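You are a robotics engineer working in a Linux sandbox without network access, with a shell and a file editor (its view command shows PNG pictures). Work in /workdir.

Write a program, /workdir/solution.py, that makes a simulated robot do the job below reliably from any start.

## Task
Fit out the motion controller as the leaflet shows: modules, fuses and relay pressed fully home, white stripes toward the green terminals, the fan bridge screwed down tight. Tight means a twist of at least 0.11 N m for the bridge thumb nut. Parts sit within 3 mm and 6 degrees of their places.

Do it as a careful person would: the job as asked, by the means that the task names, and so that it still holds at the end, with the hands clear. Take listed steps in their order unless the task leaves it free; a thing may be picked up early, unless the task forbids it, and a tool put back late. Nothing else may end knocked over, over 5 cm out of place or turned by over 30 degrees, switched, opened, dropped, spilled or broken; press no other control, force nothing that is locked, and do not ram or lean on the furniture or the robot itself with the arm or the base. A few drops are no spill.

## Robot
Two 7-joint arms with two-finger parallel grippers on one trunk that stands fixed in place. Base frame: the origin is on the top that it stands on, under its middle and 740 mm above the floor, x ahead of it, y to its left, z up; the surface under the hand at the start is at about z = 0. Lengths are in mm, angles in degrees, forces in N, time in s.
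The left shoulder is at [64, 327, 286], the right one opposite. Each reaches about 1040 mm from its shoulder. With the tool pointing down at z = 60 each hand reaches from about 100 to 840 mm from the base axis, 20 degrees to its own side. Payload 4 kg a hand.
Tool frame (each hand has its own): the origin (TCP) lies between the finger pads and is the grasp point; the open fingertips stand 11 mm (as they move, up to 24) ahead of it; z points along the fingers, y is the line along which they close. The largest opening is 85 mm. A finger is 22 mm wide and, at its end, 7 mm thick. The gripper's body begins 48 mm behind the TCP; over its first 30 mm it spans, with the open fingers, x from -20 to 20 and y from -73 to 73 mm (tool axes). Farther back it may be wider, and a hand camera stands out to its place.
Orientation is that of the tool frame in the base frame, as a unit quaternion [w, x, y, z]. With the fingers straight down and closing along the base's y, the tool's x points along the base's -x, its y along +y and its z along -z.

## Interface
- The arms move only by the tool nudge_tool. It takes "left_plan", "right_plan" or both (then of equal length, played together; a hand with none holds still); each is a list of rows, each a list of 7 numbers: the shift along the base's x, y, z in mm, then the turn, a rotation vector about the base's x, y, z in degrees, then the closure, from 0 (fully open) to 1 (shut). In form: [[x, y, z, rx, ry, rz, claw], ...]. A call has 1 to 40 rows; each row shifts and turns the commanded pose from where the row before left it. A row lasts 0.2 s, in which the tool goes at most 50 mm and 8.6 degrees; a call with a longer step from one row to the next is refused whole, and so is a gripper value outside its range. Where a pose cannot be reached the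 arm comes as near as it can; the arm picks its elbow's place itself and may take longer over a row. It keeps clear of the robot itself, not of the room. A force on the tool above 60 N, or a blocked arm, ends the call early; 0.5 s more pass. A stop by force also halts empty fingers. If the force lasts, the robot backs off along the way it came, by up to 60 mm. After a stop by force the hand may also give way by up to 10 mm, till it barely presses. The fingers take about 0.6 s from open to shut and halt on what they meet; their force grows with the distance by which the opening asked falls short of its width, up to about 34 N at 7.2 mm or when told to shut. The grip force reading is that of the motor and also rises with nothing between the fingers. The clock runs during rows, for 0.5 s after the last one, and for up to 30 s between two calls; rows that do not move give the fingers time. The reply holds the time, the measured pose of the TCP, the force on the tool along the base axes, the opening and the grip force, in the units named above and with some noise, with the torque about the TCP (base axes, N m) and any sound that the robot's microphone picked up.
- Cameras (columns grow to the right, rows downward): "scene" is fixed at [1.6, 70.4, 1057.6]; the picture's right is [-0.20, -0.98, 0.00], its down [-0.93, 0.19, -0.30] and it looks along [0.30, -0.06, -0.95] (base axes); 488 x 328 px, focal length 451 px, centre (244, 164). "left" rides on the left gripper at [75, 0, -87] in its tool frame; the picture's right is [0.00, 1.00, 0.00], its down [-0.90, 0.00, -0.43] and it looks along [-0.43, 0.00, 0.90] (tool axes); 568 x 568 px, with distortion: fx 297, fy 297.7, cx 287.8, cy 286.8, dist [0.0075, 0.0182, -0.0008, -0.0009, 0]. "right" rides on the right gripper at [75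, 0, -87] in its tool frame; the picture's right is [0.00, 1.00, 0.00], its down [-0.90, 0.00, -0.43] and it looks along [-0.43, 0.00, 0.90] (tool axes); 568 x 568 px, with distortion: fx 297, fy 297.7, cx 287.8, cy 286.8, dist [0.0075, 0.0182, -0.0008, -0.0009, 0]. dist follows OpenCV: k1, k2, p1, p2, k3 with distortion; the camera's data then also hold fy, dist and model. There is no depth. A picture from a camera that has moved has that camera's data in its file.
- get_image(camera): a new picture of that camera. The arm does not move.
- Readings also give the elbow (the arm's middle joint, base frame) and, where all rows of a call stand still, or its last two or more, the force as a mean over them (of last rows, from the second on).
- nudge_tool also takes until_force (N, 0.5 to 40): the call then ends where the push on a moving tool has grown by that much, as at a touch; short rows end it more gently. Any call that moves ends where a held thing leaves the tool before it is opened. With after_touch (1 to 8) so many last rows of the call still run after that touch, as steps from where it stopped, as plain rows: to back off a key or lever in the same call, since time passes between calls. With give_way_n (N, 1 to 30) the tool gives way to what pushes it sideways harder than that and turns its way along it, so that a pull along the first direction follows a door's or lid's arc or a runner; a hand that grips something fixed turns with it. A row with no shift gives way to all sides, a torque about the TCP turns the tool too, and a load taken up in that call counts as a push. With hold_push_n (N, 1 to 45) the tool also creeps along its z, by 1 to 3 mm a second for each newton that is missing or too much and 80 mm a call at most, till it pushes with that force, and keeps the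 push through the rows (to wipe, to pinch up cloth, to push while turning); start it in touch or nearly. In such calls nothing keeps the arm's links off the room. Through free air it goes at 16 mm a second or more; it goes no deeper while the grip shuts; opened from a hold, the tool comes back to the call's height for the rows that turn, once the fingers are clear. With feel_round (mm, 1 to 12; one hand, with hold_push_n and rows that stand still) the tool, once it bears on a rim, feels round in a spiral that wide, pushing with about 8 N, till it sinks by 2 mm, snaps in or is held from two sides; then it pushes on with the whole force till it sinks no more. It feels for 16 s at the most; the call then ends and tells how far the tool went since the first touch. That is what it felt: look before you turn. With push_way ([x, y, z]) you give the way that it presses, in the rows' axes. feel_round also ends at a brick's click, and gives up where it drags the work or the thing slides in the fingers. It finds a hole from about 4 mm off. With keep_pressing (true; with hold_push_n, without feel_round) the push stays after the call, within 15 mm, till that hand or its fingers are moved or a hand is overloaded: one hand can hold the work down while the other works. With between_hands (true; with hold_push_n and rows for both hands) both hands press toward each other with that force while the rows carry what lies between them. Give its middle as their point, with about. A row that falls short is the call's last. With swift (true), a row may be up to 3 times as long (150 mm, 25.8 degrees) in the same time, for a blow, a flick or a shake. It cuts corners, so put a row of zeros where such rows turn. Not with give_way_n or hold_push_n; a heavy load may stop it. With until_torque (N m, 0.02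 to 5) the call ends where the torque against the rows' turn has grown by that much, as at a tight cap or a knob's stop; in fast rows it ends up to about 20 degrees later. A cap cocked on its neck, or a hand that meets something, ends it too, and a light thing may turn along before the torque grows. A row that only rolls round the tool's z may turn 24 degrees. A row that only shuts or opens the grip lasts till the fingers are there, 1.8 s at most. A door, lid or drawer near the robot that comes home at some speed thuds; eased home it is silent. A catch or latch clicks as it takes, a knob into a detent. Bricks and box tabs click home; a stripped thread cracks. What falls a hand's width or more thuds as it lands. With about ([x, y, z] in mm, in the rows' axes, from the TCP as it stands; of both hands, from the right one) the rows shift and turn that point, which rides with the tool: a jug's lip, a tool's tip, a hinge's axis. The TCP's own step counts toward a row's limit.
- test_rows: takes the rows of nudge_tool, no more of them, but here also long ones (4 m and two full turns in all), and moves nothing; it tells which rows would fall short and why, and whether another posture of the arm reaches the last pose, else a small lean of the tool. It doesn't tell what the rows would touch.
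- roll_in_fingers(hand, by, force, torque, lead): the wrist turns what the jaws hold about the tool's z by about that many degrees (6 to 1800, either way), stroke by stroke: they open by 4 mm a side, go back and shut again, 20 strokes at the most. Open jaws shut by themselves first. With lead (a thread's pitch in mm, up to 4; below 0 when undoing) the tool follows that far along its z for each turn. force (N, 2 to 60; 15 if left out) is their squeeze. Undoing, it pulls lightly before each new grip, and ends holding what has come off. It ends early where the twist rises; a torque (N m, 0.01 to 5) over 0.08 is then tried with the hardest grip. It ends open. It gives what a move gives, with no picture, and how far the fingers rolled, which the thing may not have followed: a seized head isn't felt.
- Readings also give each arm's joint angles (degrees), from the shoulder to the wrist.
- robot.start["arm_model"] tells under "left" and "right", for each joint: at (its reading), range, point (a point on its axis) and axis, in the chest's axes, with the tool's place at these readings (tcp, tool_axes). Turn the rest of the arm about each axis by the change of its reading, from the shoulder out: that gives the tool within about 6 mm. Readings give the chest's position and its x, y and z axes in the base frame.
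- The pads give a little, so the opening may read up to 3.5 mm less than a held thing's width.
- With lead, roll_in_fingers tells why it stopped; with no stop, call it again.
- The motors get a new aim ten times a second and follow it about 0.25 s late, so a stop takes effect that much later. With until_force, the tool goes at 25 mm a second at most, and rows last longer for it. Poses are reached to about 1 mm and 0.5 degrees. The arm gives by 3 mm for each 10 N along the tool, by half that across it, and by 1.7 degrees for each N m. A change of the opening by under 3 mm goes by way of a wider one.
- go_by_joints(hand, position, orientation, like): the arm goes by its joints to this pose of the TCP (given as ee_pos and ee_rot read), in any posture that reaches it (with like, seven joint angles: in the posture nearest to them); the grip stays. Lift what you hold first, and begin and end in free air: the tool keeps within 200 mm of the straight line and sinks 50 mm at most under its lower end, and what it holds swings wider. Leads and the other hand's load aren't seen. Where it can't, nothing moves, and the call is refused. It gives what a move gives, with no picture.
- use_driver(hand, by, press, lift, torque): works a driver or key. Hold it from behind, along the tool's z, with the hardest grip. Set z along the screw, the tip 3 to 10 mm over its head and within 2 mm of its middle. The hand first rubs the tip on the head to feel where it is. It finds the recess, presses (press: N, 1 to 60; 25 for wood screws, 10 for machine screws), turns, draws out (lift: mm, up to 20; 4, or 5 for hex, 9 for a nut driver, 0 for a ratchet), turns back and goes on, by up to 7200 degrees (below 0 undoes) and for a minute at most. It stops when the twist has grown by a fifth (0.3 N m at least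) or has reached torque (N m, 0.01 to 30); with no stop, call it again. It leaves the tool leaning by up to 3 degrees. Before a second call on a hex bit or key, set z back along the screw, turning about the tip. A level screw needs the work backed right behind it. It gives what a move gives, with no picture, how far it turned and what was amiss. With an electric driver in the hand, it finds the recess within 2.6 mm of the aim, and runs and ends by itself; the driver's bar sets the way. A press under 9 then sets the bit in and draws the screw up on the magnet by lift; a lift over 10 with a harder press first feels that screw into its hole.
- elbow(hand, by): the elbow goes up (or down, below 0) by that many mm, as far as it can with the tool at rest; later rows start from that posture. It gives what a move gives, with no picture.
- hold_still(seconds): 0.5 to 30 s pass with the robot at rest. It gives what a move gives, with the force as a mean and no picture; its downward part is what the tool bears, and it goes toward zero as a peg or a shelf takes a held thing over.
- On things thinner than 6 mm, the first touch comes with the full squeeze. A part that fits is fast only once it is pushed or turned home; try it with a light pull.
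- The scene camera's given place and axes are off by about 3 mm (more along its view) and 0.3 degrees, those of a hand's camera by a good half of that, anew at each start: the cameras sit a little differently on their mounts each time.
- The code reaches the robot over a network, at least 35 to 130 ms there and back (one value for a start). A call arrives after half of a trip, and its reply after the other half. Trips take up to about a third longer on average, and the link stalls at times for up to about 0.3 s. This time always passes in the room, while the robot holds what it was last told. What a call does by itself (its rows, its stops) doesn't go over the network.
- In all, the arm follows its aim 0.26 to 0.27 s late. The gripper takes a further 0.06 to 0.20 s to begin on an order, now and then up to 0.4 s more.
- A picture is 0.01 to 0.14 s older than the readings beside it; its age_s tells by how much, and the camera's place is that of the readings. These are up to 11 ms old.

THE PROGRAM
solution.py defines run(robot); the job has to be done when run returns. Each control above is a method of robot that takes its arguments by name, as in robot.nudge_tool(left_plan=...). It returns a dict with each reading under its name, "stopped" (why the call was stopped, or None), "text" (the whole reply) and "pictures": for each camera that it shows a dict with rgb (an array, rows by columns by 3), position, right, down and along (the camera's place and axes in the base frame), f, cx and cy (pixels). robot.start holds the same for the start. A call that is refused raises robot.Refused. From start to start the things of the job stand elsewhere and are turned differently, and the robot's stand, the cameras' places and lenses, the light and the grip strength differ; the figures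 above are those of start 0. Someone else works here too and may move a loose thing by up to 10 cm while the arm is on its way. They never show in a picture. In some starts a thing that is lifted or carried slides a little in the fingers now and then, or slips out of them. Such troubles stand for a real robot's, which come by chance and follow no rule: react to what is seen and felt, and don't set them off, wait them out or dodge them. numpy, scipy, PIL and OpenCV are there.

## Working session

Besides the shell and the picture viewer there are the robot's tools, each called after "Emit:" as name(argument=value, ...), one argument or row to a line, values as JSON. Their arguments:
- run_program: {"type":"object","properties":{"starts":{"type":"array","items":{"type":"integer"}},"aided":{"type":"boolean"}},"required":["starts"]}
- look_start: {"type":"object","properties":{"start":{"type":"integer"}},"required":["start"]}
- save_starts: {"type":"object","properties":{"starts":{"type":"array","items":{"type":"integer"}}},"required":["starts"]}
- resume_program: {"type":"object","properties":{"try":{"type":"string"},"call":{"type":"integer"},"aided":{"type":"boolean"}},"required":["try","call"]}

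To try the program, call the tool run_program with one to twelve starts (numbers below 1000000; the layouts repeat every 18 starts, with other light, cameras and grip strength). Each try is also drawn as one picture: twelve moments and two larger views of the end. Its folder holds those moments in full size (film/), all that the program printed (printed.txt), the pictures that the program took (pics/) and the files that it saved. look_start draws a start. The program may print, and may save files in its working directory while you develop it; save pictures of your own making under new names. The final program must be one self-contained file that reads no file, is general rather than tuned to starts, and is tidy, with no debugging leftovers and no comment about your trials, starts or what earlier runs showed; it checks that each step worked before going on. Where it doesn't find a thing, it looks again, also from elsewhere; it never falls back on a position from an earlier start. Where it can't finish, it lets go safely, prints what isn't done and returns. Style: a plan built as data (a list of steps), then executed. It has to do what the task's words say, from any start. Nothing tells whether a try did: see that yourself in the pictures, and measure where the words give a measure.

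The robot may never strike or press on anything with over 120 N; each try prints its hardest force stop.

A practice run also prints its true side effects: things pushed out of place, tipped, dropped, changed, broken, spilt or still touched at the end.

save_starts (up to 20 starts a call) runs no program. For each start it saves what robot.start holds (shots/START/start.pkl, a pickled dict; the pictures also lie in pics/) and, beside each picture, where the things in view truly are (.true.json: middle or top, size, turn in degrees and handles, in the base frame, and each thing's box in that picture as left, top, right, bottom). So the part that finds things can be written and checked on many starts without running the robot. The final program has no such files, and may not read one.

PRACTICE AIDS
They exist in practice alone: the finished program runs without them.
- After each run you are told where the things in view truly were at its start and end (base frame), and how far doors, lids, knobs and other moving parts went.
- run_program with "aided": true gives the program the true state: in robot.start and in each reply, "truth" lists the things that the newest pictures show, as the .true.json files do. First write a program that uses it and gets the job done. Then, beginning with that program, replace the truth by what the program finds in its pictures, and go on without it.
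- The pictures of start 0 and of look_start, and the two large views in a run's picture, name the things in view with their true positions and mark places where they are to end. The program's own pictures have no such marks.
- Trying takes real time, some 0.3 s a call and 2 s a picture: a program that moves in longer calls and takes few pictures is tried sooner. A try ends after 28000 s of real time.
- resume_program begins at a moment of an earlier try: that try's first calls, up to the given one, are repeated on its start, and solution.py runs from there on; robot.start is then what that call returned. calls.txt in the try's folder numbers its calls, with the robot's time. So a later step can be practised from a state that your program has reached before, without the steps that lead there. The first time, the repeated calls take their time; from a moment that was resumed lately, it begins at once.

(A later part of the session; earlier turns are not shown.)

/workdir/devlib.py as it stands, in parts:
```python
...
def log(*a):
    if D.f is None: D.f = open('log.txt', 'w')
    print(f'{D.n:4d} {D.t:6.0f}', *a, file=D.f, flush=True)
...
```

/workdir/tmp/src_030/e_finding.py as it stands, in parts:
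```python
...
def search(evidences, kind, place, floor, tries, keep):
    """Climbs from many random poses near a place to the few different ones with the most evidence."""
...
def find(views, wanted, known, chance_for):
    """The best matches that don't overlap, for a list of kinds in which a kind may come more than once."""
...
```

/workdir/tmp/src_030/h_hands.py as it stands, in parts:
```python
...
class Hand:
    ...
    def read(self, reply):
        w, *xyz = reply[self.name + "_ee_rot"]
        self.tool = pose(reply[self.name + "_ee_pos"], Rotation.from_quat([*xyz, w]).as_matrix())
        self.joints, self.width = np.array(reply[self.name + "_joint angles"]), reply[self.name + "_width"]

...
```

```bash
cd /workdir && cat > tmp/nuts.py <<'E'
import re,sys,glob
for f in sorted(sum([glob.glob(f'runs/{p}_*/log.txt') for p in sys.argv[1:]],[])):
    L=open(f).read().split('\n'); i=0
    while i<len(L):
        if '. roll_' in L[i]:
            j=i; tot=0
            while '. roll_' in L[j]:
                tot+=float(re.search(r'rolled: ([-\d.]+)',L[j]).group(1)); j+=1
            ih=next((l for l in L[i::-1] if 'in hand' in l),''); low=L[i-1][12:]
            seen=next((l for l in L[j:] if ' seen ' in l),'')
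            print(f[5:16],int(tot),'TQ' if 'torque asked' in L[j-1] else '--',low[:26],L[j][12:38],'|',seen[27:60],'|',ih[20:52],ih[ih.find('err'):][:22]); i=j
        i+=1
E
python3 tmp/nuts.py 01? 020 030
```

```text
016_start0/ 2182 TQ lowered [-0.4  0.4  3.8] release [-1.9  0.1  0.6] |  [ 0.5 -0.6 -0.  -0.  -0.  -0.1]  | [-0.2 -0.3  0.2 -0.1  0.3  0. ]  err [-0.4  0.1 -1.9] t
016_start0/ 2141 TQ lowered [ 0.7 -3.   0.4] release [ 0.3 -1.3  0.9] |  [ 0.8 -1.3  0.   0.  -0.   0.2]  | [-2.3 -0.5  3.8  0.   1.3 -0.3]  err [-1.6 -1.8 -4.8] t
016_start13 2130 TQ lowered [ 0.  -0.   5.4] release [-0.   0.5  1. ] |  [ 0.6  0.6  0.  -0.  -0.   0. ]  | [-0.6 -0.1  0.1  0.1  0.   0. ]  err [ 0.1 -0.2 -0.2] t
016_start13 2171 TQ lowered [0.9 4.2 1.2] release [0.4 2.  1.5] |  [-0.1 -0.7 -0.  -0.  -0.  -0.2]  | [-3.5 -0.1  4.5  0.1  1.5  0. ]  err [-1.6 -2.4 -5. ] t
016_start2/ 2140 TQ lowered [ 0.2 -0.   5. ] release [-0.2 -0.5  1.2] |  [-0.2  0.9  0.  -0.  -0.   0. ]  | [-0.4  0.2  0.   0.1 -0.3 -0.1]  err [-0.1 -0.2 -0.2] t
016_start2/ 2155 TQ lowered [0.4 0.5 4.3] release [ 0.6 -0.3 -1.1] |  [ 0.5 -0.3  0.   0.  -0.  -0. ]  | [-0.5  0.4  0.1  0.   0.1  0. ]  err [ 0.1 -0.4 -0. ] t
016_start6/ 2158 TQ lowered [0.2 0.5 5.1] release [-0.1 -0.2  0.5] |  [ 0.5 -0.3 -0.  -0.  -0.  -0. ]  | [-0.5  0.   0.   0.  -0.1 -0.1]  err [-0.4  0.5 -0.1] t
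016_start6/ 2165 TQ lowered [-0.1  0.2  5. ] release [-1.2 -0.   0.4] |  [-0.3 -0.7  0.  -0.   0.  -0.3]  | [-0.4  0.5  0.1  0.1  0.4  0. ]  err [ 0.1  0.1 -0.5] t
016_start9/ 2171 TQ lowered [0.6 0.4 5. ] release [-1.9  2.1  0.3] |  [0.7 0.1 0.  0.  0.  0.1] q1.9 a | [-0.3  0.2  0.2  0.1  0.3 -0. ]  err [-0.1 -0.6 -0.1] t
016_start9/ 2372 TQ lowered [0.3 0.3 4.7] release [0.  1.2 3.9] |  [-0.7  0.1  0.   0.  -0.  -0.5]  | [-0.3  0.2  0.1  0.   0.3  0. ]  err [-0.2 -0.  -0.6] t
017_start19 2161 TQ lowered [ 0.1 -0.3  4.9] release [-0.7 -0.5  1.3] |  [ 1.3 -0.1 -0.  -0.   0.   0.2]  | [-0.3 -0.3  0.1 -0.  -0.1 -0. ]  err [-0.7  0.6 -0.2] t
017_start19 2182 TQ lowered [0.2 0.9 5.2] release [-1.2  0.4  1.2] |  [ 0.1 -0.7 -0.  -0.   0.  -0.3]  | [-0.4 -0.1  0.  -0.  -0.   0. ]  err [-0.3  0.6 -0.6] t
017_start20 2191 TQ lowered [ 0.3 -0.2  4.9] release [0.5 0.7 0.9] |  [ 0.5  0.2 -0.   0.   0.  -0. ]  | [-0.4 -0.   0.1  0.  -0.2  0. ]  err [ 0.3 -0.1  0.1] t
017_start20 2169 TQ lowered [-0.1 -0.3  5.1] release [0.6 0.3 1.7] |  [ 0.6 -0.3 -0.  -0.  -0.  -0.1]  | [-0.2  0.2  0.2  0.   0.3  0.1]  err [ 0.  -0.2 -0.3] t
017_start22 2161 TQ lowered [-0.5  0.1  5.2] release [ 0.6 -0.   0.4] |  [ 0.5  0.6  0.  -0.  -0.   0. ]  | [-0.2  0.2  0.   0.1 -0.2  0. ]  err [-0.6 -0.4 -0.2] t
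017_start22 2186 TQ lowered [-0.2 -0.3  5.2] release [-1.2 -0.4 -0.8] |  [ 0.1 -0.4  0.   0.  -0.  -0.2]  | [-0.3 -0.   0.2  0.   0.4  0. ]  err [0.1 0.1 0.1] true
017_start23 2181 TQ lowered [0.3 0.  4.7] release [ 0.9 -0.4  1. ] |  [ 0.1  1.1 -0.   0.  -0.  -0.5]  | [ 0.2  0.1  0.4  0.1 -0.1 -0. ]  err [ 0.5 -0.2 -0.7] t
017_start23 2168 TQ lowered [-0.3  0.4  4.9] release [ 0.   0.9 -0. ] |  [ 0.  -0.3 -0.  -0.   0.   0.2]  | [-0.3 -0.1  0.2 -0.1  0.4  0. ]  err [-0.1 -0.4  0.3] t
017_start25 2164 TQ lowered [0.5 0.2 5.1] release [ 1.  -0.3  0.3] |  [-0.2  0.5  0.  -0.  -0.   0.1]  | [-0.4 -0.1  0.1 -0.1  0.4 -0.1]  err [ 0.7  0.5 -0.3] t
017_start25 2151 TQ lowered [-0.6 -0.5  5.2] release [ 0.1 -0.5 -0.5] |  [ 1.   0.3  0.   0.  -0.   0.1]  | [-0.2  0.3  0.2  0.   0.1 -0. ]  err [-0.5 -0.7 -0.3] t
017_start27 2162 TQ lowered [0.7 0.1 4.8] release [-0.8 -0.2  1.5] |  [ 0.2 -0.5 -0.  -0.  -0.  -0.2]  | [-0.1  0.1  0.2  0.1  0.  -0. ]  err [-0.6 -0.3 -0.4] t
017_start27 2168 TQ lowered [0.4 0.5 4.8] release [ 0.3 -0.1  1. ] |  [-0.4  0.2 -0.  -0.  -0.  -0.1]  | [-0.6  0.   0.1  0.   0.5  0. ]  err [-0.1  0.  -0.3] t
017_start29 2180 TQ lowered [-0.1 -0.   5. ] release [-0.1 -0.2  2.9] |  [ 0.5 -0.1  0.  -0.  -0.   0. ]  | [-0.4  0.   0.2  0.   0.5 -0.2]  err [ 0.2 -0.2 -0.1] t
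017_start29 2154 TQ lowered [0.1 0.5 4.9] release [0.4 0.1 1.6] |  [ 0.4 -0.5 -0.  -0.   0.   0.1]  | [-0.3 -0.1  0.2 -0.   0.4 -0.1]  err [-0.2  0.2 -0.1] t
017_start35 2174 TQ lowered [ 0.1 -0.1  4.8] release [-0.3  0.7  1.4] |  [ 0.3 -0.6  0.  -0.  -0.  -0.1]  | [-0.5  0.3  0.1  0.1  0.5  0. ]  err [ 0.4 -0.1 -0.6] t
017_start35 2161 TQ lowered [0.3 0.2 5.2] release [ 0.3 -0.   0.4] |  [ 0.2 -0.7  0.   0.  -0.   0. ]  | [-0.2  0.2  0.1  0.  -0.3  0. ]  err [-0.3  0.2  0.2] t
020_start37 2153 TQ lowered [-5.6  6.   3.6] release [-5.9  4.9 -1.8] | [ 0.1 -0.3 -0.  -0.  -0.  -0.4] q | [-0.3 -0.3  0.1 -0.1  0.2  0.1]  err [ 0.1  0.9 -1.2] t
020_start37 2174 TQ lowered [-0.4 -0.1  5. ] release [-0.7 -0.2  0.7] | [-0.  -0.  -0.3 -0.6 -1.1 -0. ] q | [-0.  -0.2  0.3 -0.1  0.   0. ]  err [-0.2  0.4  0.2] t
020_start39 2170 TQ lowered [-0.7 -0.1  5.5] release [-0.4  0.9  1. ] | [ 0.  -0.  -0.2 -0.5  0.5 -0.2] q | [-0.3  0.1  0.2  0.   0.5 -0.1]  err [-0.5  0.  -0.2] t
020_start39 2173 TQ lowered [0.  0.3 4.3] release [-0.5  0.1 -0.2] | [-0.1 -0.  -0.6 -0.7 -1.2  0.1] q | [-0.6  0.1 -0.1 -0.  -0.3  0. ]  err [-0.2  0.1 -0.4] t
020_start46 2164 TQ lowered [ 0.  -0.   5.1] release [ 0.8 -0.3  1.7] | [-0.   0.1 -0.1 -0.3 -0.9  0. ] q | [-1.   0.1 -0.2  0.   0.3  0.1]  err [-0.1  0.5 -0.3] t
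020_start46 2175 TQ lowered [-0.2 -0.1  4.8] release [-0.4  0.5  1.4] | [-0.  -0.1 -0.1  0.6 -0.7  0.3] q | [-0.2  0.1  0.1  0.   0.3  0.1]  err [ 0.4 -0.1 -0.7] t
020_start48 2158 TQ lowered [-0.   0.4  5. ] release [0.2 0.2 2.9] | [-0.   0.   0.1 -0.1 -1.  -0.3] q | [-0.2 -0.   0.2  0.1  0.  -0. ]  err [ 0.1  0.  -0.3] t
020_start48 2184 TQ lowered [-0.1 -1.3  4.4] release [-0.6 -1.6  0.2] | [-0.1 -0.1 -0.7  0.3 -1.3  0.1] q | [-0.9  0.1 -0.1 -0.   0.1 -0.1]  err [ 0.1 -0.2  0. ] t
020_start49 2182 TQ lowered [ 0.3 -0.1  4.9] release [0.2 0.3 2.1] | [ 0.  -0.1 -0.2  0.9 -0.6 -0.2] q | [-0.  -0.   0.3  0.1  0.1  0. ]  err [-0.1 -0.3 -0.1] t
020_start49 2141 TQ lowered [ 0.1 -0.4  4.9] release [ 0.2 -0.   0.7] | [-0.1  0.1 -0.3 -0.9 -0.9 -0. ] q | [-0.3  0.1  0.2  0.   0.3  0. ]  err [-0.6 -0.7 -0.4] t
020_start50 2165 TQ lowered [ 0.5 -0.2  4.9] release [ 0.2  0.1 -0.6] | [-0.   0.  -0.1 -0.2 -0.9 -0.4] q | [-0.1  0.1  0.2 -0.   0.4  0.1]  err [-0.3 -0.2 -0.6] t
020_start50 2160 TQ lowered [0.3 0.2 4.8] release [0.6 0.7 0.8] | [-0.2  0.1 -0.4 -1.1 -0.9  0. ] q | [-0.4  0.   0.1  0.   0.5 -0.1]  err [0.3 0.7 0.2] true
020_start51 2170 TQ lowered [0.2 0.6 4.7] release [0.2 0.1 0.7] | [ 0.4 -0.1  0.8 -0.8  2.1  0.2] q | [-0.6  0.1 -0.   0.2  0.3 -0.1]  err [-0.2  0.2  0.5] t
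020_start51 2161 TQ lowered [0.1 1.  3.3] release [ 0.1  2.4 -0.8] | [ 0.3 -0.1 -0.  -0.4  1.9 -0.1] q | [-0.3 -0.   0.2  0.   0.2  0. ]  err [-0.3 -0.2 -0.3] t
020_start52 2164 TQ lowered [ 0.4 -0.4  4.8] release [ 0.3 -0.2  1.8] | [-0.2  0.1  0.1 -1.1 -0.8 -0.3] q | [-0.3  0.1  0.1  0.1 -0.1 -0. ]  err [ 0.3 -0.3  0.2] t
020_start52 2164 TQ lowered [-0.2 -0.1  5. ] release [ 0.6  0.1 -1.1] | [-0.1  0.1 -0.6 -1.1 -0.  -0. ] q | [-0.6  0.1 -0.  -0.   0.2 -0. ]  err [-0.   0.1  0.1] t
020_start53 2163 TQ lowered [ 0.8 -0.8  4.9] release [ 1.4 -1.   1.3] | [-0.  -0.   1.3  0.4 -1.  -0.1] q | [-0.4  0.3  0.1  0.1  0.3  0.1]  err [-0.1 -0.1 -0.3] t
020_start53 2170 TQ lowered [0.6 0.2 5.3] release [ 0.3  0.1 -0.3] | [-0.2  0.1 -1.  -1.  -1.  -0.1] q | [-0.3  0.2  0.1  0.   0.1 -0. ]  err [-0.4 -0.1  0. ] t
030_start54 2161 TQ lowered [-0.   0.2  4.7] release [-0.1 -0.2  1.2] | [ 0.1  0.1  0.5 -1.2  0.2 -0.3] q | [-0.3  0.2  0.3  0.1  0.4  0. ]  err [-0.1  0.1  0.1] t
030_start54 1488 TQ lowered [0.4 0.5 3.3] release [ 0.1  2.  -4.3] | [-0.1  0.1  2.  -1.2 -0.3 -0.2] q | [-0.8  0.1 -2.6  0.1  4.2 -0.1]  err [-0.4  1.  -1.8] t
030_start55 2166 TQ lowered [0.2 0.  5.5] release [ 1.  -0.9  1.3] | [ 0.   0.   0.2 -0.8 -0.2 -0.1] q | [-0.4 -0.1  0.1 -0.  -0.   0. ]  err [ 0.1 -0.   0.1] t
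030_start55 2179 TQ lowered [ 0.1 -0.3  5.4] release [ 0.2 -0.7  3.1] | [-0.1 -0.   0.1 -0.1 -1.1  0.3] q | [-0.6 -0.  -0.1 -0.  -0.1 -0.1]  err [-0.4  0.4  0.4] t
030_start60 2184 TQ lowered [0.7 0.6 5. ] release [-0.  -0.2  0.7] | [ 0.1  0.4  1.1 -2.3 -0.2  0.2] q | [-0.7  0.1 -0.1  0.  -0.   0. ]  err [-0.2 -0.2 -0.3] t
030_start60 2154 TQ lowered [ 0.3 -0.   4.9] release [1.3 1.3 1.1] | [-0.2  0.2  1.3 -1.6 -0.6 -0.2] q | [-0.2  0.2  0.1  0.   0.2 -0. ]  err [-0.4 -0.1  0.1] t
030_start61 2164 TQ lowered [ 1.7 -1.2  3.4] release [ 2.5 -0.2 -1.3] | [-0.1  0.   0.6 -0.4 -0.1 -0.1] q | [-0.3 -0.2  0.1 -0.   0.4 -0.1]  err [-0.5  0.1 -0.3] t
030_start61 2156 TQ lowered [-0.2  0.1  5. ] release [1.1 0.6 0.2] | [-0.2 -0.  -0.2 -0.4 -1.2 -0.1] q | [-0.4  0.2  0.2  0.1  0.2 -0. ]  err [ 0.3 -1.1 -0.3] t
030_start62 2178 TQ lowered [ 0.1 -0.1  5. ] release [-0.5  0.3 -0.5] | [ 0.   0.1  0.6 -1.1 -0.7  0.2] q | [-1.  -0.1 -0.1 -0.   0.6 -0.1]  err [ 0.1 -0.2  0.5] t
030_start62 2168 TQ lowered [-0.1 -0.4  5. ] release [-0.5 -0.4  0.9] | [-0.1  0.1  0.1 -0.4 -1.2 -0.4] q | [-0.3 -0.2  0.1  0.  -0.  -0. ]  err [ 0.1  0.5 -0.2] t
030_start63 2171 TQ lowered [-0.5  0.3  4.8] release [-0.8  1.2  1. ] | [-0.1  0.1  0.7 -0.8 -0.2 -0.4] q | [-0.3 -0.   0.2 -0.   0.3 -0. ]  err [0.2 0.1 0.2] true
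030_start63 2172 TQ lowered [-0.1  0.5  4.4] release [-1.5  0.9  0.6] | [ 0.1  0.2  0.6 -1.5  0.1  0. ] q | [-0.3 -0.   0.1 -0.   0.3  0. ]  err [-0.   0.1 -0.1] t
030_start65 2173 TQ lowered [0.  0.1 5.1] release [0.1 1.  1.7] | [-0.   0.  -0.  -0.1 -0.6 -0.1] q | [ 0.   0.1  0.3  0.   0.5 -0. ]  err [-0.2 -0.3 -0.6] t
030_start65 2172 TQ lowered [ 0.1 -0.2  5.3] release [ 0.4 -1.7  1.3] | [-0.  -0.   0.3 -0.1 -1.2  0.2] q | [-0.4  0.2  0.1  0.   0.4  0. ]  err [-0.5 -0.4 -0.9] t
030_start66 2171 TQ lowered [-0.6  0.9  4.9] release [-0.3 -0.2  0.7] | [-0.  -0.1  0.3  0.7 -0.7 -0.3] q | [-0.4  0.2 -0.   0.1 -0.2  0. ]  err [-0.2 -1.   0.3] t
030_start66 2150 TQ lowered [ 0.1 -0.6  4.8] release [-1.6  0.4  1.9] | [-0.3 -0.  -0.1 -0.8 -1.3  0.2] q | [-0.6  0.1  0.1  0.   0.4  0.1]  err [ 0.3  0.8 -0.1] t
030_start68 2171 TQ lowered [-0.8  0.   5. ] release [-0.3  0.1  3.1] | [-0.1 -0.   0.3 -0.5 -0.7 -0.4] q | [-0.2  0.1  0.2  0.1 -0.   0. ]  err [-0.4  0.2 -0.4] t
030_start68 2185 TQ lowered [-0.   0.1  5.2] release [0.  0.3 0.7] | [ 0.  -0.  -0.1 -0.7  0.3  0.3] q | [-0.4 -0.   0.1  0.   0.5 -0.1]  err [ 0.   0.4 -0.4] t
030_start69 2165 TQ lowered [-0.  -0.3  5.6] release [-0.  -0.2  0.7] | [ 0.3 -0.2  0.4  0.1  2.   0.1] q | [-1.  -0.  -0.3 -0.   0.  -0. ]  err [ 0.1 -0.4  0.2] t
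030_start69 2179 TQ lowered [-0.1  0.5  5.3] release [-0.7  0.9 -0.9] | [-0.   0.1  0.6 -0.4 -0.9 -0.2] q | [-0.5 -0.1 -0.1 -0.1  0.   0.1]  err [ 0.3 -0.4 -0.3] t
030_start70 2164 TQ lowered [ 0.4 -0.1  5.1] release [1.8 0.  1.6] | [-0.4  0.2 -1.  -0.5 -2.4  0.2] q | [ 0.2  0.1  0.3  0.1 -0.1  0. ]  err [-0.2 -0.3 -0.4] t
030_start70 2164 TQ lowered [-0.2 -0.1  5.3] release [-0.  -0.6 -0.2] | [-0.1  0.1 -0.3 -0.3 -1.  -0. ] q | [-0.4  0.2  0.1  0.   0.1  0. ]  err [-0.2 -0.6  0.6] t
030_start71 2174 TQ lowered [ 0.1 -0.3  4.7] release [-0.2 -0.1  1.6] | [-0.  -0.1  0.2  0.3 -0.6 -0.4] q | [-0.2  0.1  0.2  0.   0.4 -0. ]  err [ 0.4  0.  -0.8] t
030_start71 2170 TQ lowered [-0.1  0.5  4.6] release [0.1 0.4 0.4] | [-0.3  0.1 -0.5 -1.3 -1.8 -0.1] q | [-0.6  0.2  0.1 -0.   0.2 -0. ]  err [ 0.2 -0.1 -0.3] t
```

```bash
cd /workdir && cat src/c_shapes.py
```

```text
# ---------------------------------------------------------------- shapes

WOOD = np.array([0.70, 0.55, 0.39])

# Usual colour beside WOOD, with the spreads of its saturation, hue and brightness (all logarithmic).
PAINTS = {
    "red": ((0.44, 0.11, 0.08), 0.24, 0.08, 0.32), "purple": ((0.24, 0.12, 0.25), 0.22, 0.06, 0.34),
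    "blue": ((0.24, 0.30, 0.43), 0.14, 0.03, 0.32), "navy": ((0.17, 0.22, 0.35), 0.16, 0.03, 0.36),
    "teal": ((0.16, 0.28, 0.25), 0.15, 0.03, 0.34), "yellow": ((0.76, 0.60, 0.22), 0.10, 0.035, 0.25),
    "brass": ((0.52, 0.34, 0.13), 0.13, 0.04, 0.32), "grey": ((0.48, 0.43, 0.37), 0.035, 0.015, 0.30),
    "white": ((0.66, 0.60, 0.52), 0.04, 0.03, 0.28), "metal": ((0.62, 0.55, 0.46), 0.06, 0.04, 0.33),
    "black": ((0.20, 0.17, 0.15), 0.055, 0.035, 0.38), "lime": ((0.31, 0.50, 0.28), 0.13, 0.04, 0.35),
    "green": ((0.18, 0.29, 0.17), 0.10, 0.035, 0.28), "print": ((0.42, 0.38, 0.33), 0.035, 0.015, 0.30),
    "hole": ((0.22, 0.14, 0.07), 0.30, 0.08, 0.60), "walnut": ((0.43, 0.31, 0.21), 0.03, 0.015, 0.17),
    "wood": (WOOD, 0.04, 0.015, 0.17), "shadow": ((0.46, 0.35, 0.23), 0.045, 0.02, 0.35),
}
PAINT_NAMES = list(PAINTS)
PAINT_COLOURS = np.array([paint[0] for paint in PAINTS.values()])


def block(paint, size_x, size_y, bottom, top, at=(0, 0)):
    return paint, np.array([(1, -1), (1, 1), (-1, 1), (-1, -1)]) * (size_x, size_y) / 2 + at, bottom, top


def rounded(paint, size_x, size_y, radius, bottom, top, at=(0, 0)):
    around = np.radians(90 * np.arange(4)[:, None] + (0, 30, 60, 90))
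    middles = np.array([(1, 1), (-1, 1), (-1, -1), (1, -1)])[:, None] * (size_x / 2 - radius, size_y / 2 - radius)
    return paint, (middles + radius * np.stack([np.cos(around), np.sin(around)], 2)).reshape(-1, 2) + at, bottom, top


def disc(paint, diameter, bottom, top, at=(0, 0), sides=16):
    around = (np.arange(sides) + 0.5) * 2 * np.pi / sides
    return paint, np.c_[np.cos(around), np.sin(around)] * diameter / (1 + np.cos(np.pi / sides)) + at, bottom, top


class Shape:
    """Convex solids (paint, outline, bottom, top), stacked along z."""

    def __init__(self, *solids):
        self.solids = solids
        corners, self.faces, normals, owners, shades = [], [], [], [], []
        for number, (paint, outline, bottom, top) in enumerate(solids):
            n, first = len(outline), len(corners)
            corners += [(*point, height) for height in (bottom, top) for point in outline]
            faces = [(first + n + np.arange(n), Z), (first + np.arange(n), -Z)]
            for i in range(n if top - bottom > 0.1 else 0):
                j = (i + 1) % n
                faces.append((first + np.array([i, j, n + j, n + i]), unit(np.cross((*(outline[j] - outline[i]), 0), Z))))
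            for face, normal in faces:
                self.faces.append(face)
                normals.append(normal)
                owners.append(number)
                shades.append((PAINT_NAMES.index(paint), bottom, top, *np.rint(normal * 1.4)))
        self.corners, self.normals, self.owners = np.array(corners, float), np.array(normals), np.array(owners)
        self.offsets = np.sum(self.normals * self.corners[[face[0] for face in self.faces]], 1)
        shades, self.shades = np.unique(shades, axis=0, return_inverse=True)
        self.paints = shades[:, 0].astype(int)
        self.levels = np.array([solid[2:] for solid in solids], float)
        self.middles = np.array([solid[1].mean(0) for solid in solids])
        self.low, self.high = self.corners.min(0), self.corners.max(0)
        self.centre, self.radius = (self.low + self.high) / 2, np.linalg.norm(self.high - self.low) / 2

    def draw(self, eye, pixels, size):
        """Number of the face (from 1) seen at each pixel, given the eye and the corners' pixels."""
        apart = np.maximum(self.levels[:, 0] - eye[2], eye[2] - self.levels[:, 1])
        order = np.lexsort((-np.linalg.norm(self.middles - eye[:2], axis=1), -apart))
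        facing = np.flatnonzero(self.normals @ eye > self.offsets)
        canvas, fixed = np.zeros(size, np.uint16), np.rint(np.clip(pixels, -2e4, 2e4) * 16).astype(np.int32)
        for face in facing[np.argsort(np.argsort(order)[self.owners[facing]], kind="stable")]:
            cv2.fillConvexPoly(canvas, fixed[self.faces[face]], int(face) + 1, 8, 4)
        return canvas

    def nearness(self, eye, rays, faces):
        """Inverse depth of the given faces along the rays; 0 where there is no face."""
        height = self.offsets - self.normals @ eye
        planes = np.vstack([np.zeros(3), self.normals / np.minimum(height, -1e-3)[:, None]])
        limit = 1 / max(np.linalg.norm(eye - self.centre) - self.radius, 10)
        return np.clip(np.sum(planes[faces] * rays, -1), 0, 1.5 * limit).astype(np.float32)


def pin_rows(pitch, count):
    return [block("metal", 0.64, 0.64, 0, 6, (side * pitch / 2, 2.54 * (k - (count - 1) / 2)))
            for side in (-1, 1) for k in range(count)]


def module_shape(paint, size, pitch, pins, *top):
    return Shape(*pin_rows(pitch, pins), block("black", pitch + 2.3, 2.54 * pins, 6, 8.5), block(paint, *size, 8.5, 10.1),
                 block("white", size[0], 3.1, 10.1, 10.3, (0, (size[1] - 3.1) / 2)), *top)


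def driver_shape(paint):
    fins = [block(paint, 1.3, 12.9, 13.5, 22.1, (2.7 * k, 0)) for k in range(-2, 3)]
    return module_shape(paint, (15.1, 20.6), 12.7, 8, block(paint, 12.1, 12.9, 10.3, 13.5), *fins)


def fuse_shape(paint):
    blades = [block("metal", 5.25, 0.8, 0, 6.5, (x, 0)) for x in (-4.63, 4.63)]
    return Shape(*blades, block(paint, 18.7, 4.7, 6.5, 17.6), block(paint, 19.1, 5.8, 17.6, 20.3))


RELAY_CASE = Shape(block("grey", 23.8, 23.8, 7, 30.2))
RELAY = Shape(*[block("metal", 0.8, 6.3, 0, 7, (x, y)) for x in (-7, 7) for y in (-5.2, 5.2)], *RELAY_CASE.solids,
              block("print", 15.5, 3.4, 30.2, 30.25, (0, 2.65)), block("print", 9.2, 3.4, 30.2, 30.25, (0, -2.65)))
PROCESSOR = module_shape("navy", (25.3, 50.4), 22.86, 18, block("metal", 17, 24, 10.3, 19, (0, 1)),
                         block("metal", 8.2, 6.3, 10.3, 13.3, (0, -22)))
RADIO = module_shape("teal", (22.5, 24.8), 20.32, 8, block("metal", 17, 14, 10.3, 19.1))
SPACER = Shape(disc("hole", 5.7, -0.05, 0), disc("brass", 12, 0, 29.9), disc("hole", 5.7, 29.9, 29.95))
NUT = Shape(disc("hole", 5.4, -0.1, -0.05), disc("brass", 9, -0.05, 0.1), disc("blue", 13, 0.1, 4.4), disc("blue", 21.2, 4.4, 15.9),
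            disc("brass", 8.9, 15.9, 15.95), disc("hole", 5.5, 15.95, 16))
BRIDGE = Shape(rounded("white", 204, 43.8, 9, 0, 4), *[rounded("walnut", 29.5, 19.6, 3, 4, 4.05, (x, 0)) for x in (-55, 55)],
               *[disc("hole", 5.6, 4, 4.05, (x, 0)) for x in (-92, 92)], rounded("black", 40.6, 40.6, 4, 4.05, 14.9),
               disc("black", 37, 14.9, 14.95), disc("white", 14.2, 14.95, 15))

BOARD_TOP, SOCKET_TOP = 11.6, 20.1
STUD_SHOULDER, STUD_TOP, STUD_X, STUD_Y = 45.6, 58.0, 92.0, 28.0
AXES_X = (-64, -32, 0, 32, 64)
SOCKETS = {  # middle and size
    **{f"axis {k + 1}": ((x, 28), (18.6, 23.9)) for k, x in enumerate(AXES_X)},
    "15 A": ((-78, -14), (19.5, 6)), "20 A": ((-78, -46), (19.5, 6)), "relay": ((-36, -32), (20, 21)),
    "processor": ((14, -32), (28.6, 48.7)), "radio": ((66, -32), (25.8, 23.5)),
}
TERMINALS = [Shape(block("lime", 22, 10, BOARD_TOP, 21.6, (x, 58)),
                   *[disc("white", 3.4, 21.6, 21.7, (x + 5 * k, 58), 8) for k in (-1.5, -0.5, 0.5, 1.5)]) for x in AXES_X]
COLOUR_BARS = [Shape(block("white", 18.3, 3.7, 12.1, 12.15, (x, 8.3)), block("purple", 16.6, 2.2, 12.15, 12.2, (x, 8.3))) for x in AXES_X]
SOCKET_SHAPES = {name: Shape(block("black", *size, BOARD_TOP, SOCKET_TOP, at)) for name, (at, size) in SOCKETS.items()}
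MARKS = TERMINALS + COLOUR_BARS + list(SOCKET_SHAPES.values())
STUDS = Shape(*[disc("metal", 5, BOARD_TOP, STUD_TOP, (x, STUD_Y), 8) for x in (-STUD_X, STUD_X)])
BOARD = Shape(block("black", 204, 136, 0, 10), block("green", 200, 132, 10, BOARD_TOP),
              *[solid for shape in TERMINALS + list(SOCKET_SHAPES.values()) for solid in shape.solids])
HOLDERS = (((-34, 58), 48.7, 28.6), ((47, 58), 25.8, 23.5), ((-75.5, 0), 20, 21), ((-30, -3.5), 6, 19.5), ((21, -3.5), 19.5, 6),
           ((72.5, -4), 23.9, 18.6), *[((x, -61.5), 18.6, 23.9) for x in (-72, -24, 24.3, 72.4)])
MODULE_TRAY = Shape(block("walnut", 200, 190, 0, 8), *[block("black", *size, 8, 16.5, at) for at, *size in HOLDERS])
FAN_TRAY = Shape(block("walnut", 170, 220, 0, 8), *[block("wood", 50, 8, 8, 16, (39, y)) for y in (-74, 74)],
                 *[disc("wood", 4, 8, 20, (-45, y), 8) for y in (24, 77)])


def blocks(boxes):
    return [block("black", *np.subtract(high, low)[:2], low[2], high[2], np.add(low, high)[:2] / 2) for low, high in boxes]


def hand_shape(opening):
    return Shape(*blocks(finger_boxes(opening)), *blocks(BODY_BOXES[:1]))


WRIST = Shape(*blocks(BODY_BOXES[1:]), disc("white", 120, -370, -140))
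FOREARM = Shape(disc("white", 120, 0, 315))


def sphere(count):
    heights, around = 1 - (2 * np.arange(count) + 1) / count, np.pi * (3 - 5 ** 0.5) * np.arange(count)
    return np.c_[np.sqrt(1 - heights ** 2)[:, None] * np.c_[np.cos(around), np.sin(around)], heights]


@dataclass(eq=False)
class Kind:
    """A sort of thing."""

    name: str
    shape: Shape
    paint: str  # the one that gives it away
    symmetry: int = 1  # the number of turns about z in which it looks alike
    tips: float = None  # height of the fingertips on it when it is fitted; any grasp will do if there is none
    reversible: bool = False  # the same at both ends
    flat: bool = False

    SIGHTS, SAMPLES = sphere(260), 160

    @cached_property
    def looks(self):
        """For each line of sight: points spread over what is seen, their paints, and the area seen."""
        shape, size, looks = self.shape, 96, []
        distance, scale = 200 + shape.radius, 44 / shape.radius
        for sight in self.SIGHTS:
            axes = turn(swing(Z, -sight))[:3, :3]
            eye = shape.centre + distance * sight
            corners = (shape.corners - eye) @ axes
            faces = shape.draw(eye, corners[:, :2] / corners[:, 2:] * distance * scale + size / 2, (size, size)).ravel()
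            seen = np.argsort(faces, kind="stable")[np.sum(faces == 0):]
            chosen = seen[((np.arange(self.SAMPLES) + 0.5) * len(seen) / self.SAMPLES).astype(int)]
            rays = np.c_[(np.c_[chosen % size, chosen // size] - size / 2) / (distance * scale), np.ones(len(chosen))] @ axes.T
            depth = np.clip(1 / (shape.nearness(eye, rays, faces[chosen]) + 1e-9), 200, distance + shape.radius)
            points = np.clip(eye + rays * depth[:, None], shape.low, shape.high) - shape.centre
            looks.append((points.astype(np.float32), shape.paints[shape.shades[faces[chosen] - 1]], len(seen) / scale ** 2))
        return [np.array(column) for column in zip(*looks)]

    @cached_property
    def balance_point(self):
        bulk = [cv2.contourArea(np.float32(outline)) * (top - bottom) for _, outline, bottom, top in self.shape.solids]
        return np.average(np.c_[self.shape.middles, self.shape.levels.mean(1)], 0, bulk)

    def steadiness(self, T):
        """The lean at which it would tip over from that pose on a level top."""
        points = carry(T, self.shape.corners) - carry(T, self.balance_point)
        height = -points[:, 2].min()
        feet = cv2.convexHull(np.float32(points[points[:, 2] < 0.12 - height, :2]))
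        return np.degrees(np.arctan2(cv2.pointPolygonTest(feet, (0, 0), True), height))

    @cached_property
    def rests(self):
        """The poses in which it lies still on the table, the upright one first."""
        rests = []
        for down in [] if self.flat else sorted(ConvexHull(self.shape.corners).equations[:, :3], key=lambda down: down[2]):
            T = self.plain(turn(swing(down + 1e-6 * X, -Z)))
            fresh = all(angle(twin[2, :3], rest[2, :3]) > 10 for twin in self.twins(T) for rest in rests)
            if fresh and self.steadiness(T) > 2.5:
                rests.append(self.stood(T, np.zeros(3)))
        return rests or [np.eye(4)]

    def stood(self, T, place):
        """The pose shifted so that its middle is over the place and its lowest corner at the place's height."""
        return shift(*place - np.append(carry(T, self.shape.centre)[:2], carry(T, self.shape.corners)[:, 2].min())) @ T

    def flipped(self, T, axis):
        return T @ turned_about(np.eye(4), self.shape.centre, 180 * axis)

    def plain(self, T):
        """The same pose, but with the right end up and, for a round thing, spun till its x is level."""
        T = self.flipped(T, X) if self.reversible and T[2, 2] < 0 else T
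        return T @ turn(Z, -np.degrees(np.arctan2(T[2, 0], T[2, 1]))) if self.symmetry == ROUND else T

    def settled(self, T, level):
        """The pose on that level, upright or at rest, that is nearest to this one."""
        T = self.plain(T)
        ups = [Z] + [twin[2, :3] for rest in self.rests for twin in self.twins(rest)]
        up = T[:3, :3] @ min(ups, key=lambda up: angle(up, T[2, :3]))
        return self.stood(turn(swing(up, Z)) @ T, np.append(carry(T, self.shape.centre)[:2], level))

    def twins(self, T):
        return [T @ turn(Z, 360 * k / self.symmetry) for k in range(self.symmetry)]


ROUND = 12
KINDS = {kind.name: kind for kind in (
    Kind("controller", BOARD, "green", flat=True),
    Kind("module tray", MODULE_TRAY, "walnut", flat=True),
    Kind("fan tray", FAN_TRAY, "walnut", flat=True),
    Kind("red driver", driver_shape("red"), "red", tips=12),
    Kind("purple driver", driver_shape("purple"), "purple", tips=12),
    Kind("relay", RELAY, "grey", tips=16),
    Kind("yellow fuse", fuse_shape("yellow"), "yellow", 2),
    Kind("blue fuse", fuse_shape("blue"), "blue", 2),
    Kind("radio", RADIO, "teal", tips=11.6),
    Kind("processor", PROCESSOR, "navy", tips=11.6),
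    Kind("spacer", SPACER, "brass", ROUND, tips=17, reversible=True),
    Kind("fan bridge", BRIDGE, "white", 2, tips=5.8),
    Kind("thumb nut", NUT, "blue", ROUND, tips=6))}
```

```bash
cd /workdir && cat src/g_routes.py; for s in 63 65 69; do grep -B9 -A0 "not seen to be home" runs/030_start$s/log.txt | grep -v "  \. " | cut -c1-150; grep -A14 "not seen to be home" runs/030_start$s/log.txt | grep locate | cut -c1-150; done
```

```text
# ---------------------------------------------------------------- grasps, and routes from where a part lies to its seat

PAD_HALF_WIDTH, STEEPEST = 11, 68
HOVER, LIFT, RETREAT = 90, 40, 65  # heights of the hand: for a last look, with a part, and after letting go


def surface(shape, step=0.8):
    """Points on the four-cornered faces of a shape, with their normals and the areas that they stand for."""
    points, normals, areas = [], [], []
    for face, normal in zip(shape.faces, shape.normals):
        if len(face) == 4:
            sides = shape.corners[face[[1, 3]]] - shape.corners[face[0]]
            lengths = np.linalg.norm(sides, axis=1)
            shares = np.array(list(itertools.product(*[(np.arange(n) + 0.5) / n for n in np.ceil(lengths / step)])))
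            points += list(shape.corners[face[0]] + shares @ sides)
            normals += [normal] * len(shares)
            areas += [lengths.prod() / len(shares)] * len(shares)
    return np.array(points), np.array(normals), np.array(areas)


class Grasps:
    """Ways to pinch a kind of thing, the best first: tool poses in its frame. Those of a family have the same axes."""

    def __init__(self, kind, from_above):
        shape, rows = kind.shape, []
        points, normals, areas = surface(shape)
        lines = [(turn(Z, 90), 0)] + [(turn(Z, 0), 3)] * (kind.symmetry != ROUND) + [(turn(X, 90), 10)] * (kind.tips is None)
        for family, ((line, extra), lean) in enumerate(itertools.product(lines, (0,) if from_above else range(0, 360, 10))):
            axes = (line @ turn(Y, lean) @ DOWN)[:3, :3]
            faces = (np.abs(normals @ axes[:, 1]) > 0.3) & (np.linalg.norm(points - shape.centre, axis=1) < 36)
            across, aside, deep = ((points[faces] - shape.centre) @ axes).T
            depths = np.arange(deep.min() + 3, min(deep.max() + 2, deep.min() + 30))
            depths = np.array([shape.centre[2] - kind.tips]) if from_above else depths
            for offset in (0,) if from_above else range(-15, 16, 3):
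                margins = np.minimum(PAD_HALF_WIDTH - np.abs(across - offset), depths[:, None] - deep)
                halves = np.max(np.abs(aside) * (margins > -1.2), 1)
                patches = np.minimum(*[((margins > 0.5) & (side * aside > halves[:, None] - 0.35)) @ areas[faces] for side in (-1, 1)])
                for depth, half, patch in zip(depths, halves, patches):
                    span = 2 * half if from_above else np.ptp(shape.corners @ axes[:, 1])
                    if patch > 3.5 and span < FULL_OPENING - 8:
                        tool = pose(shape.centre, axes) @ shift(offset, 0, depth - tip_reach(2 * half))
                        cost = extra + 70 / np.sqrt(patch) + 0.02 * offset ** 2
                        rows += [(cost, 2 * family + k, tool * (sign, sign, 1, 1), 2 * half, span) for k, sign in enumerate((1, -1))]
        rows.sort(key=lambda row: row[0])
        self.costs, self.families, self.tools, self.widths, self.spans = (np.array(column) for column in zip(*rows))
        self.reaches = np.array([tip_reach(width) for width in self.widths])

    def fingertips(self, chosen, play):
        """Points on what the ends of the fingers sweep as they close from that far off the part, in the tool frame."""
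        across, out, back = np.array([(x, y, z) for x in np.linspace(-1, 1, 7) for y in np.linspace(0, 1, 4)
                                      for z in (0, 6, 12) if z == 0 or abs(x) == 1]).T
        inner, outer = self.widths[chosen, None] / 2, self.spans[chosen, None] / 2 + play + 7.5
        finger = np.broadcast_arrays(across * PAD_HALF_WIDTH, inner + out * (outer - inner), self.reaches[chosen, None] - back)
        return np.concatenate([np.stack(finger, 2) * (1, side, 1) for side in (-1, 1)], 1)


grasps_for = cache(Grasps)


def raised(T, height):
    """A tool pose taken up by so much, square to the line along which the fingers close."""
    return shift(*height * unit(Z - T[:3, 1] * T[2, 1])) @ T


@dataclass(eq=False)
class Leg:
    """One hand carries a part from its start to a target."""

    cost: float
    hand: "Hand"
    start: np.ndarray
    target: np.ndarray
    grasp: np.ndarray  # the tool's pose in the part's frame
    widths: tuple  # the least and the most that the fingers may read when they hold it
    opening: float
    last: bool = False  # the target is the part's seat
    routed: bool = True  # the way on from the target is known

    @cached_property
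    def courses(self):
        """(Cost, tool poses) from over the start on: gliding to the target either way round or, at a price, not at all."""
        pick, place = self.start @ self.grasp, self.target @ self.grasp
        lines = [arc(raised(pick, LIFT), raised(place, LIFT), long_way) for long_way in (False, True)]
        ahead = [(0.05 * len(line), [*every(8, line), place]) for line in lines] + [(120, [])]
        return [(cost, [raised(pick, HOVER), pick, *poses]) for cost, poses in ahead]

    @cached_property
    def whole_cost(self):
        return self.cost + 0.5 * min(cost + self.hand.strain(course) for cost, course in self.courses)


def best_legs(legs, count):
    """The cheapest legs, with the way from start to target counted in."""
    legs = sorted((leg for leg in legs if np.isfinite(leg.cost)), key=lambda leg: leg.cost)
    return sorted(legs[:2 * count + 2], key=lambda leg: leg.whole_cost)[:count]


class Router:
    """Plans how a part gets to its seat: at once, or by way of being put down in handier poses."""

    def __init__(self, world, hands, thing, seat):
        self.hands, self.thing, self.kind, self.seat = hands, thing, thing.kind, seat
        self.relief, self.spots, self.strains = world.relief(thing), world.free_spots(thing), {}
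        self.room = self.play = None

    def first_leg(self, numbers_of_stops):
        """Tries routes with wide margins first, then with narrow ones; failing these, only gets the part into the open."""
        for routed, margin in itertools.product((True, False), (2, 1)):
            self.room, self.play = Room(self.relief, margin), 2 * margin
            if routed:
                legs = (self.route(self.thing.pose, stops) for stops in numbers_of_stops if self.seat_in_reach())
                leg = next(filter(None, legs), None)
            else:
                leg = self.fetch()
            if leg:
                return leg
        return None

    def seat_in_reach(self):
        grasps = grasps_for(self.kind, self.kind.tips is not None)
        return any(np.isfinite(self.costs(grasps, T, 2, np.isfinite(grasps.costs))).any() for T in self.kind.twins(self.seat))

    def pinches(self):
        """The best (cost, tool pose, width) with which the fingers get round the part from above, however it then turns."""
        T, pinches = self.thing.pose, []
        points, middle = carry(T, self.kind.shape.corners), carry(T, self.kind.balance_point)
        low, high = points[:, 2].min(), points[:, 2].max()
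        levels = np.arange(low + 0.8, high - 2, max(1, (high - low) / 5))
        for yaw, lean, offset, level in itertools.product(range(0, 360, 15), (0, -15, 15), (0, -5, 5, -10, 10), levels):
            frame = shift(*middle[:2], level) @ turn(Z, yaw) @ turn(Y, lean) @ DOWN
            sides = carry(inv(frame), points)[:, 1]
            width = np.ptp(sides)
            tool = frame @ shift(offset, sides.min() + width / 2, -tip_reach(width))
            if width < FULL_OPENING - 10 and np.isfinite(self.room.cost(tool, width)):
                cost = self.room.cost(tool, width + 2 * self.play) + abs(offset) + 0.15 * abs(lean) + width + 2 * level
                pinches += [(cost, tool, width)] * bool(np.isfinite(cost))
        return sorted(pinches, key=lambda pinch: pinch[0])[:80]

    def fetch(self):
        """A leg to a free spot. A part that lies on its side in the open already is let go aslant, to tip over."""
        T, tumble = self.thing.pose, self.thing.fetched and angle(self.thing.pose[:3, 2], Z) > 10
        legs = [Leg(cost + self.strain(hand, tool), hand, T, T, inv(T) @ tool, (1, width + 2.5), width + 2 * self.play, routed=False)
                for cost, tool, width in self.pinches() for hand in self.hands]
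        spots = [spot + 10 * tumble * Z for spot in self.spots if np.linalg.norm(spot - self.thing.centre) > 50]
        for leg in sorted((leg for leg in legs if np.isfinite(leg.cost)), key=lambda leg: leg.cost)[:10]:
            across, ends = np.cross((T @ leg.grasp)[:3, 1], Z), []
            for spot, yaw, slant in itertools.product(spots, (0, 45, -45, 90, -90), (40, -40) if tumble else (0,)):
                target = self.kind.stood(turn(Z, yaw) @ turn(across, slant) @ T, spot)
                cost = self.room.cost(target @ leg.grasp, leg.opening) + self.strain(leg.hand, target @ leg.grasp)
                extra = len(ends) + angle(target[:3, 2], Z) + tumble * RANDOM.uniform(0, 150)
                ends += [replace(leg, target=target, cost=cost + extra)] * bool(cost < 50)
            if ends:
                return best_legs(ends, 1)[0]
        return None

    def route(self, T, stops):
        """The first leg, with the cost of all, of a route with so many stops on the table."""
        grasps = grasps_for(self.kind, stops == 0 and self.kind.tips is not None)
        starts = self.kind.twins(T)
        picks = np.array([self.costs(grasps, start, 0.4, np.ones(len(grasps.costs), bool)) for start in starts])
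        cheapest = picks.min(0) + grasps.costs

        def legs_to(target, extra=0):
            costs = cheapest + self.costs(grasps, target, 0.4 if stops else 2, np.isfinite(cheapest).any(0)) + extra
            return [Leg(costs[h, k], self.hands[h], starts[picks[:, h, k].argmin()], target, grasps.tools[k],
                        (max(grasps.widths[k] - 4.5, 0.7), grasps.widths[k] + 2.5), grasps.spans[k] + 2 * self.play, stops == 0)
                    for h, k in enumerate(costs.argmin(1))]

        if np.isinf(cheapest).all():
            return None
        if stops == 0:
            legs = [leg for target in self.kind.twins(self.seat) for leg in legs_to(target)]
        else:
            legs = self.legs_with_stop(legs_to, stops)
        return next(iter(best_legs(legs, 1)), None)

    def legs_with_stop(self, legs_to, stops):
        legs, fair = [], 80 * (stops + 1)
        for spot in self.spots:
            places = [shift(*spot) @ turn(Z, yaw) for yaw in range(0, 360, 30)]
            rests = {leg: place @ rest for rest, release, extra in self.releases(stops) for place in places
                     for leg in legs_to(place @ release, extra)}
            for leg in best_legs(rests, 10 if stops == 1 else 2):
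                onward = self.route(rests[leg], stops - 1)
                if onward:
                    legs.append(replace(leg, cost=leg.cost + onward.whole_cost))
            if any(leg.whole_cost < fair for leg in best_legs(legs, 1)):
                break
            fair += 15
        return legs

    def releases(self, stops):
        """Rests from which the seat may be reached in time, poses from which the part drops into them, and their cost."""
        for rest in self.kind.rests:
            tilt, steadiness = angle(rest[:3, 2], Z), self.kind.steadiness(rest)
            if rest is self.kind.rests[0] or (steadiness > 10 and tilt < 118 * (stops - 1)):
                yield rest, rest, 100 / steadiness
                for axis in (X, -X, Y, -Y) if tilt < 1 and steadiness > 25 else ():
                    yield rest, self.kind.stood(turn(axis, 12) @ rest, np.zeros(3)), 15

    def costs(self, grasps, T, margin, among):
        """For each hand and grasp, the cost of holding the part at that pose; infinite where it can't be done."""
        costs = np.full((len(self.hands), len(among)), np.inf)
        chosen = np.flatnonzero(among & (grasps.tools[:, :3, 2] @ T[2, :3] < -np.cos(np.radians(STEEPEST))))
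        tools = T @ grasps.tools[chosen]
        tips = grasps.fingertips(chosen, self.play) @ tools[:, :3, :3].transpose(0, 2, 1) + tools[:, None, :3, 3]
        chosen = chosen[self.room.tight.clearance(tips) > margin] if len(chosen) else chosen
        for family in np.unique(grasps.families[chosen]):
            members = chosen[grasps.families[chosen] == family]
            tool = T @ grasps.tools[members[0]]
            cost = self.room.cost(tool, grasps.spans[members[0]] + 2 * self.play) + 0.15 * angle(tool[:3, 2], -Z)
            if np.isfinite(cost):
                costs[:, members] = [[cost + self.strain(hand, tool)] for hand in self.hands]
        return costs

    def strain(self, hand, tool):
        key = hand.name, np.rint(tool[:3] * (10, 10, 10, 0.1)).astype(int).tobytes()
        if key not in self.strains:
            missed = sum(other is hand and np.all(np.less(gap(tool, T), (15, 15))) for other, T in self.thing.misses)
            self.strains[key] = hand.strain([raised(tool, RETREAT), tool]) + 25 * missed + 3 * hand.parked
        return self.strains[key]
 684   1125 lowered [-0.2 -0.2  0.3]
 684   1125 release [ 0.1 -0.8  0.7]
 688   1130 board [-0.1  0.  -0.1] a0.91
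 688   1130 seen spacer None q-0.6 a0.78
 688   1130 FAIL in advance : it is not seen to be home
 700   1141 locate spacer q0.7 a0.85 [ 460.2 -212.5   26.8] T0 yaw-72 | err [-0.8  0.5 -0.2] true T0 yaw66.0 1s
 577    964 lowered [-0.  -0.1  0.7]
 577    964 release [0.2 0.1 0.8]
 581    969 board [0.2 0.  0. ] a0.90
 581    969 seen spacer [-0.  -0.  -1.9  0.2  0.  -0.2] q-0.8 a0.83
 581    969 FAIL in advance : it is not seen to be home
--
 623   1028 lowered [-0.3 -0.1  0.7]
 623   1028 release [-0.2  0.2 -0.1]
 627   1032 board [-0.1 -0.1  0. ] a0.90
 627   1032 seen spacer None q-0.6 a0.72
 627   1032 FAIL in advance : it is not seen to be home
 593    980 locate spacer q0.2 a0.83 [332.1  74.6  26.4] T0 yaw11 | err [ 0.1 -0.4 -0.6] true T0 yaw-175.0 1s
 639   1045 locate spacer q0.7 a0.84 [ 318.  -108.6   26.4] T0 yaw-126 | err [-0.   0.4 -0.6] true T0 yaw-71.0 1s
 871   1310 lowered [-0.2  0.2  0.4]
 871   1310 release [ 0.6 -0.5  0.2]
 875   1314 board [0.4 0.2 0.1] a0.94
 875   1314 seen spacer [-0.1  0.   2.  -0.8 -0.4  0.2] q2.4 a0.00
 875   1314 FAIL in advance : it is not seen to be home
 887   1327 locate spacer q1.0 a0.88 [ 313.7 -159.6   26.7] T0 yaw-69 | err [-0.3 -0.6 -0.3] true T0 yaw-166.0 1s
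```

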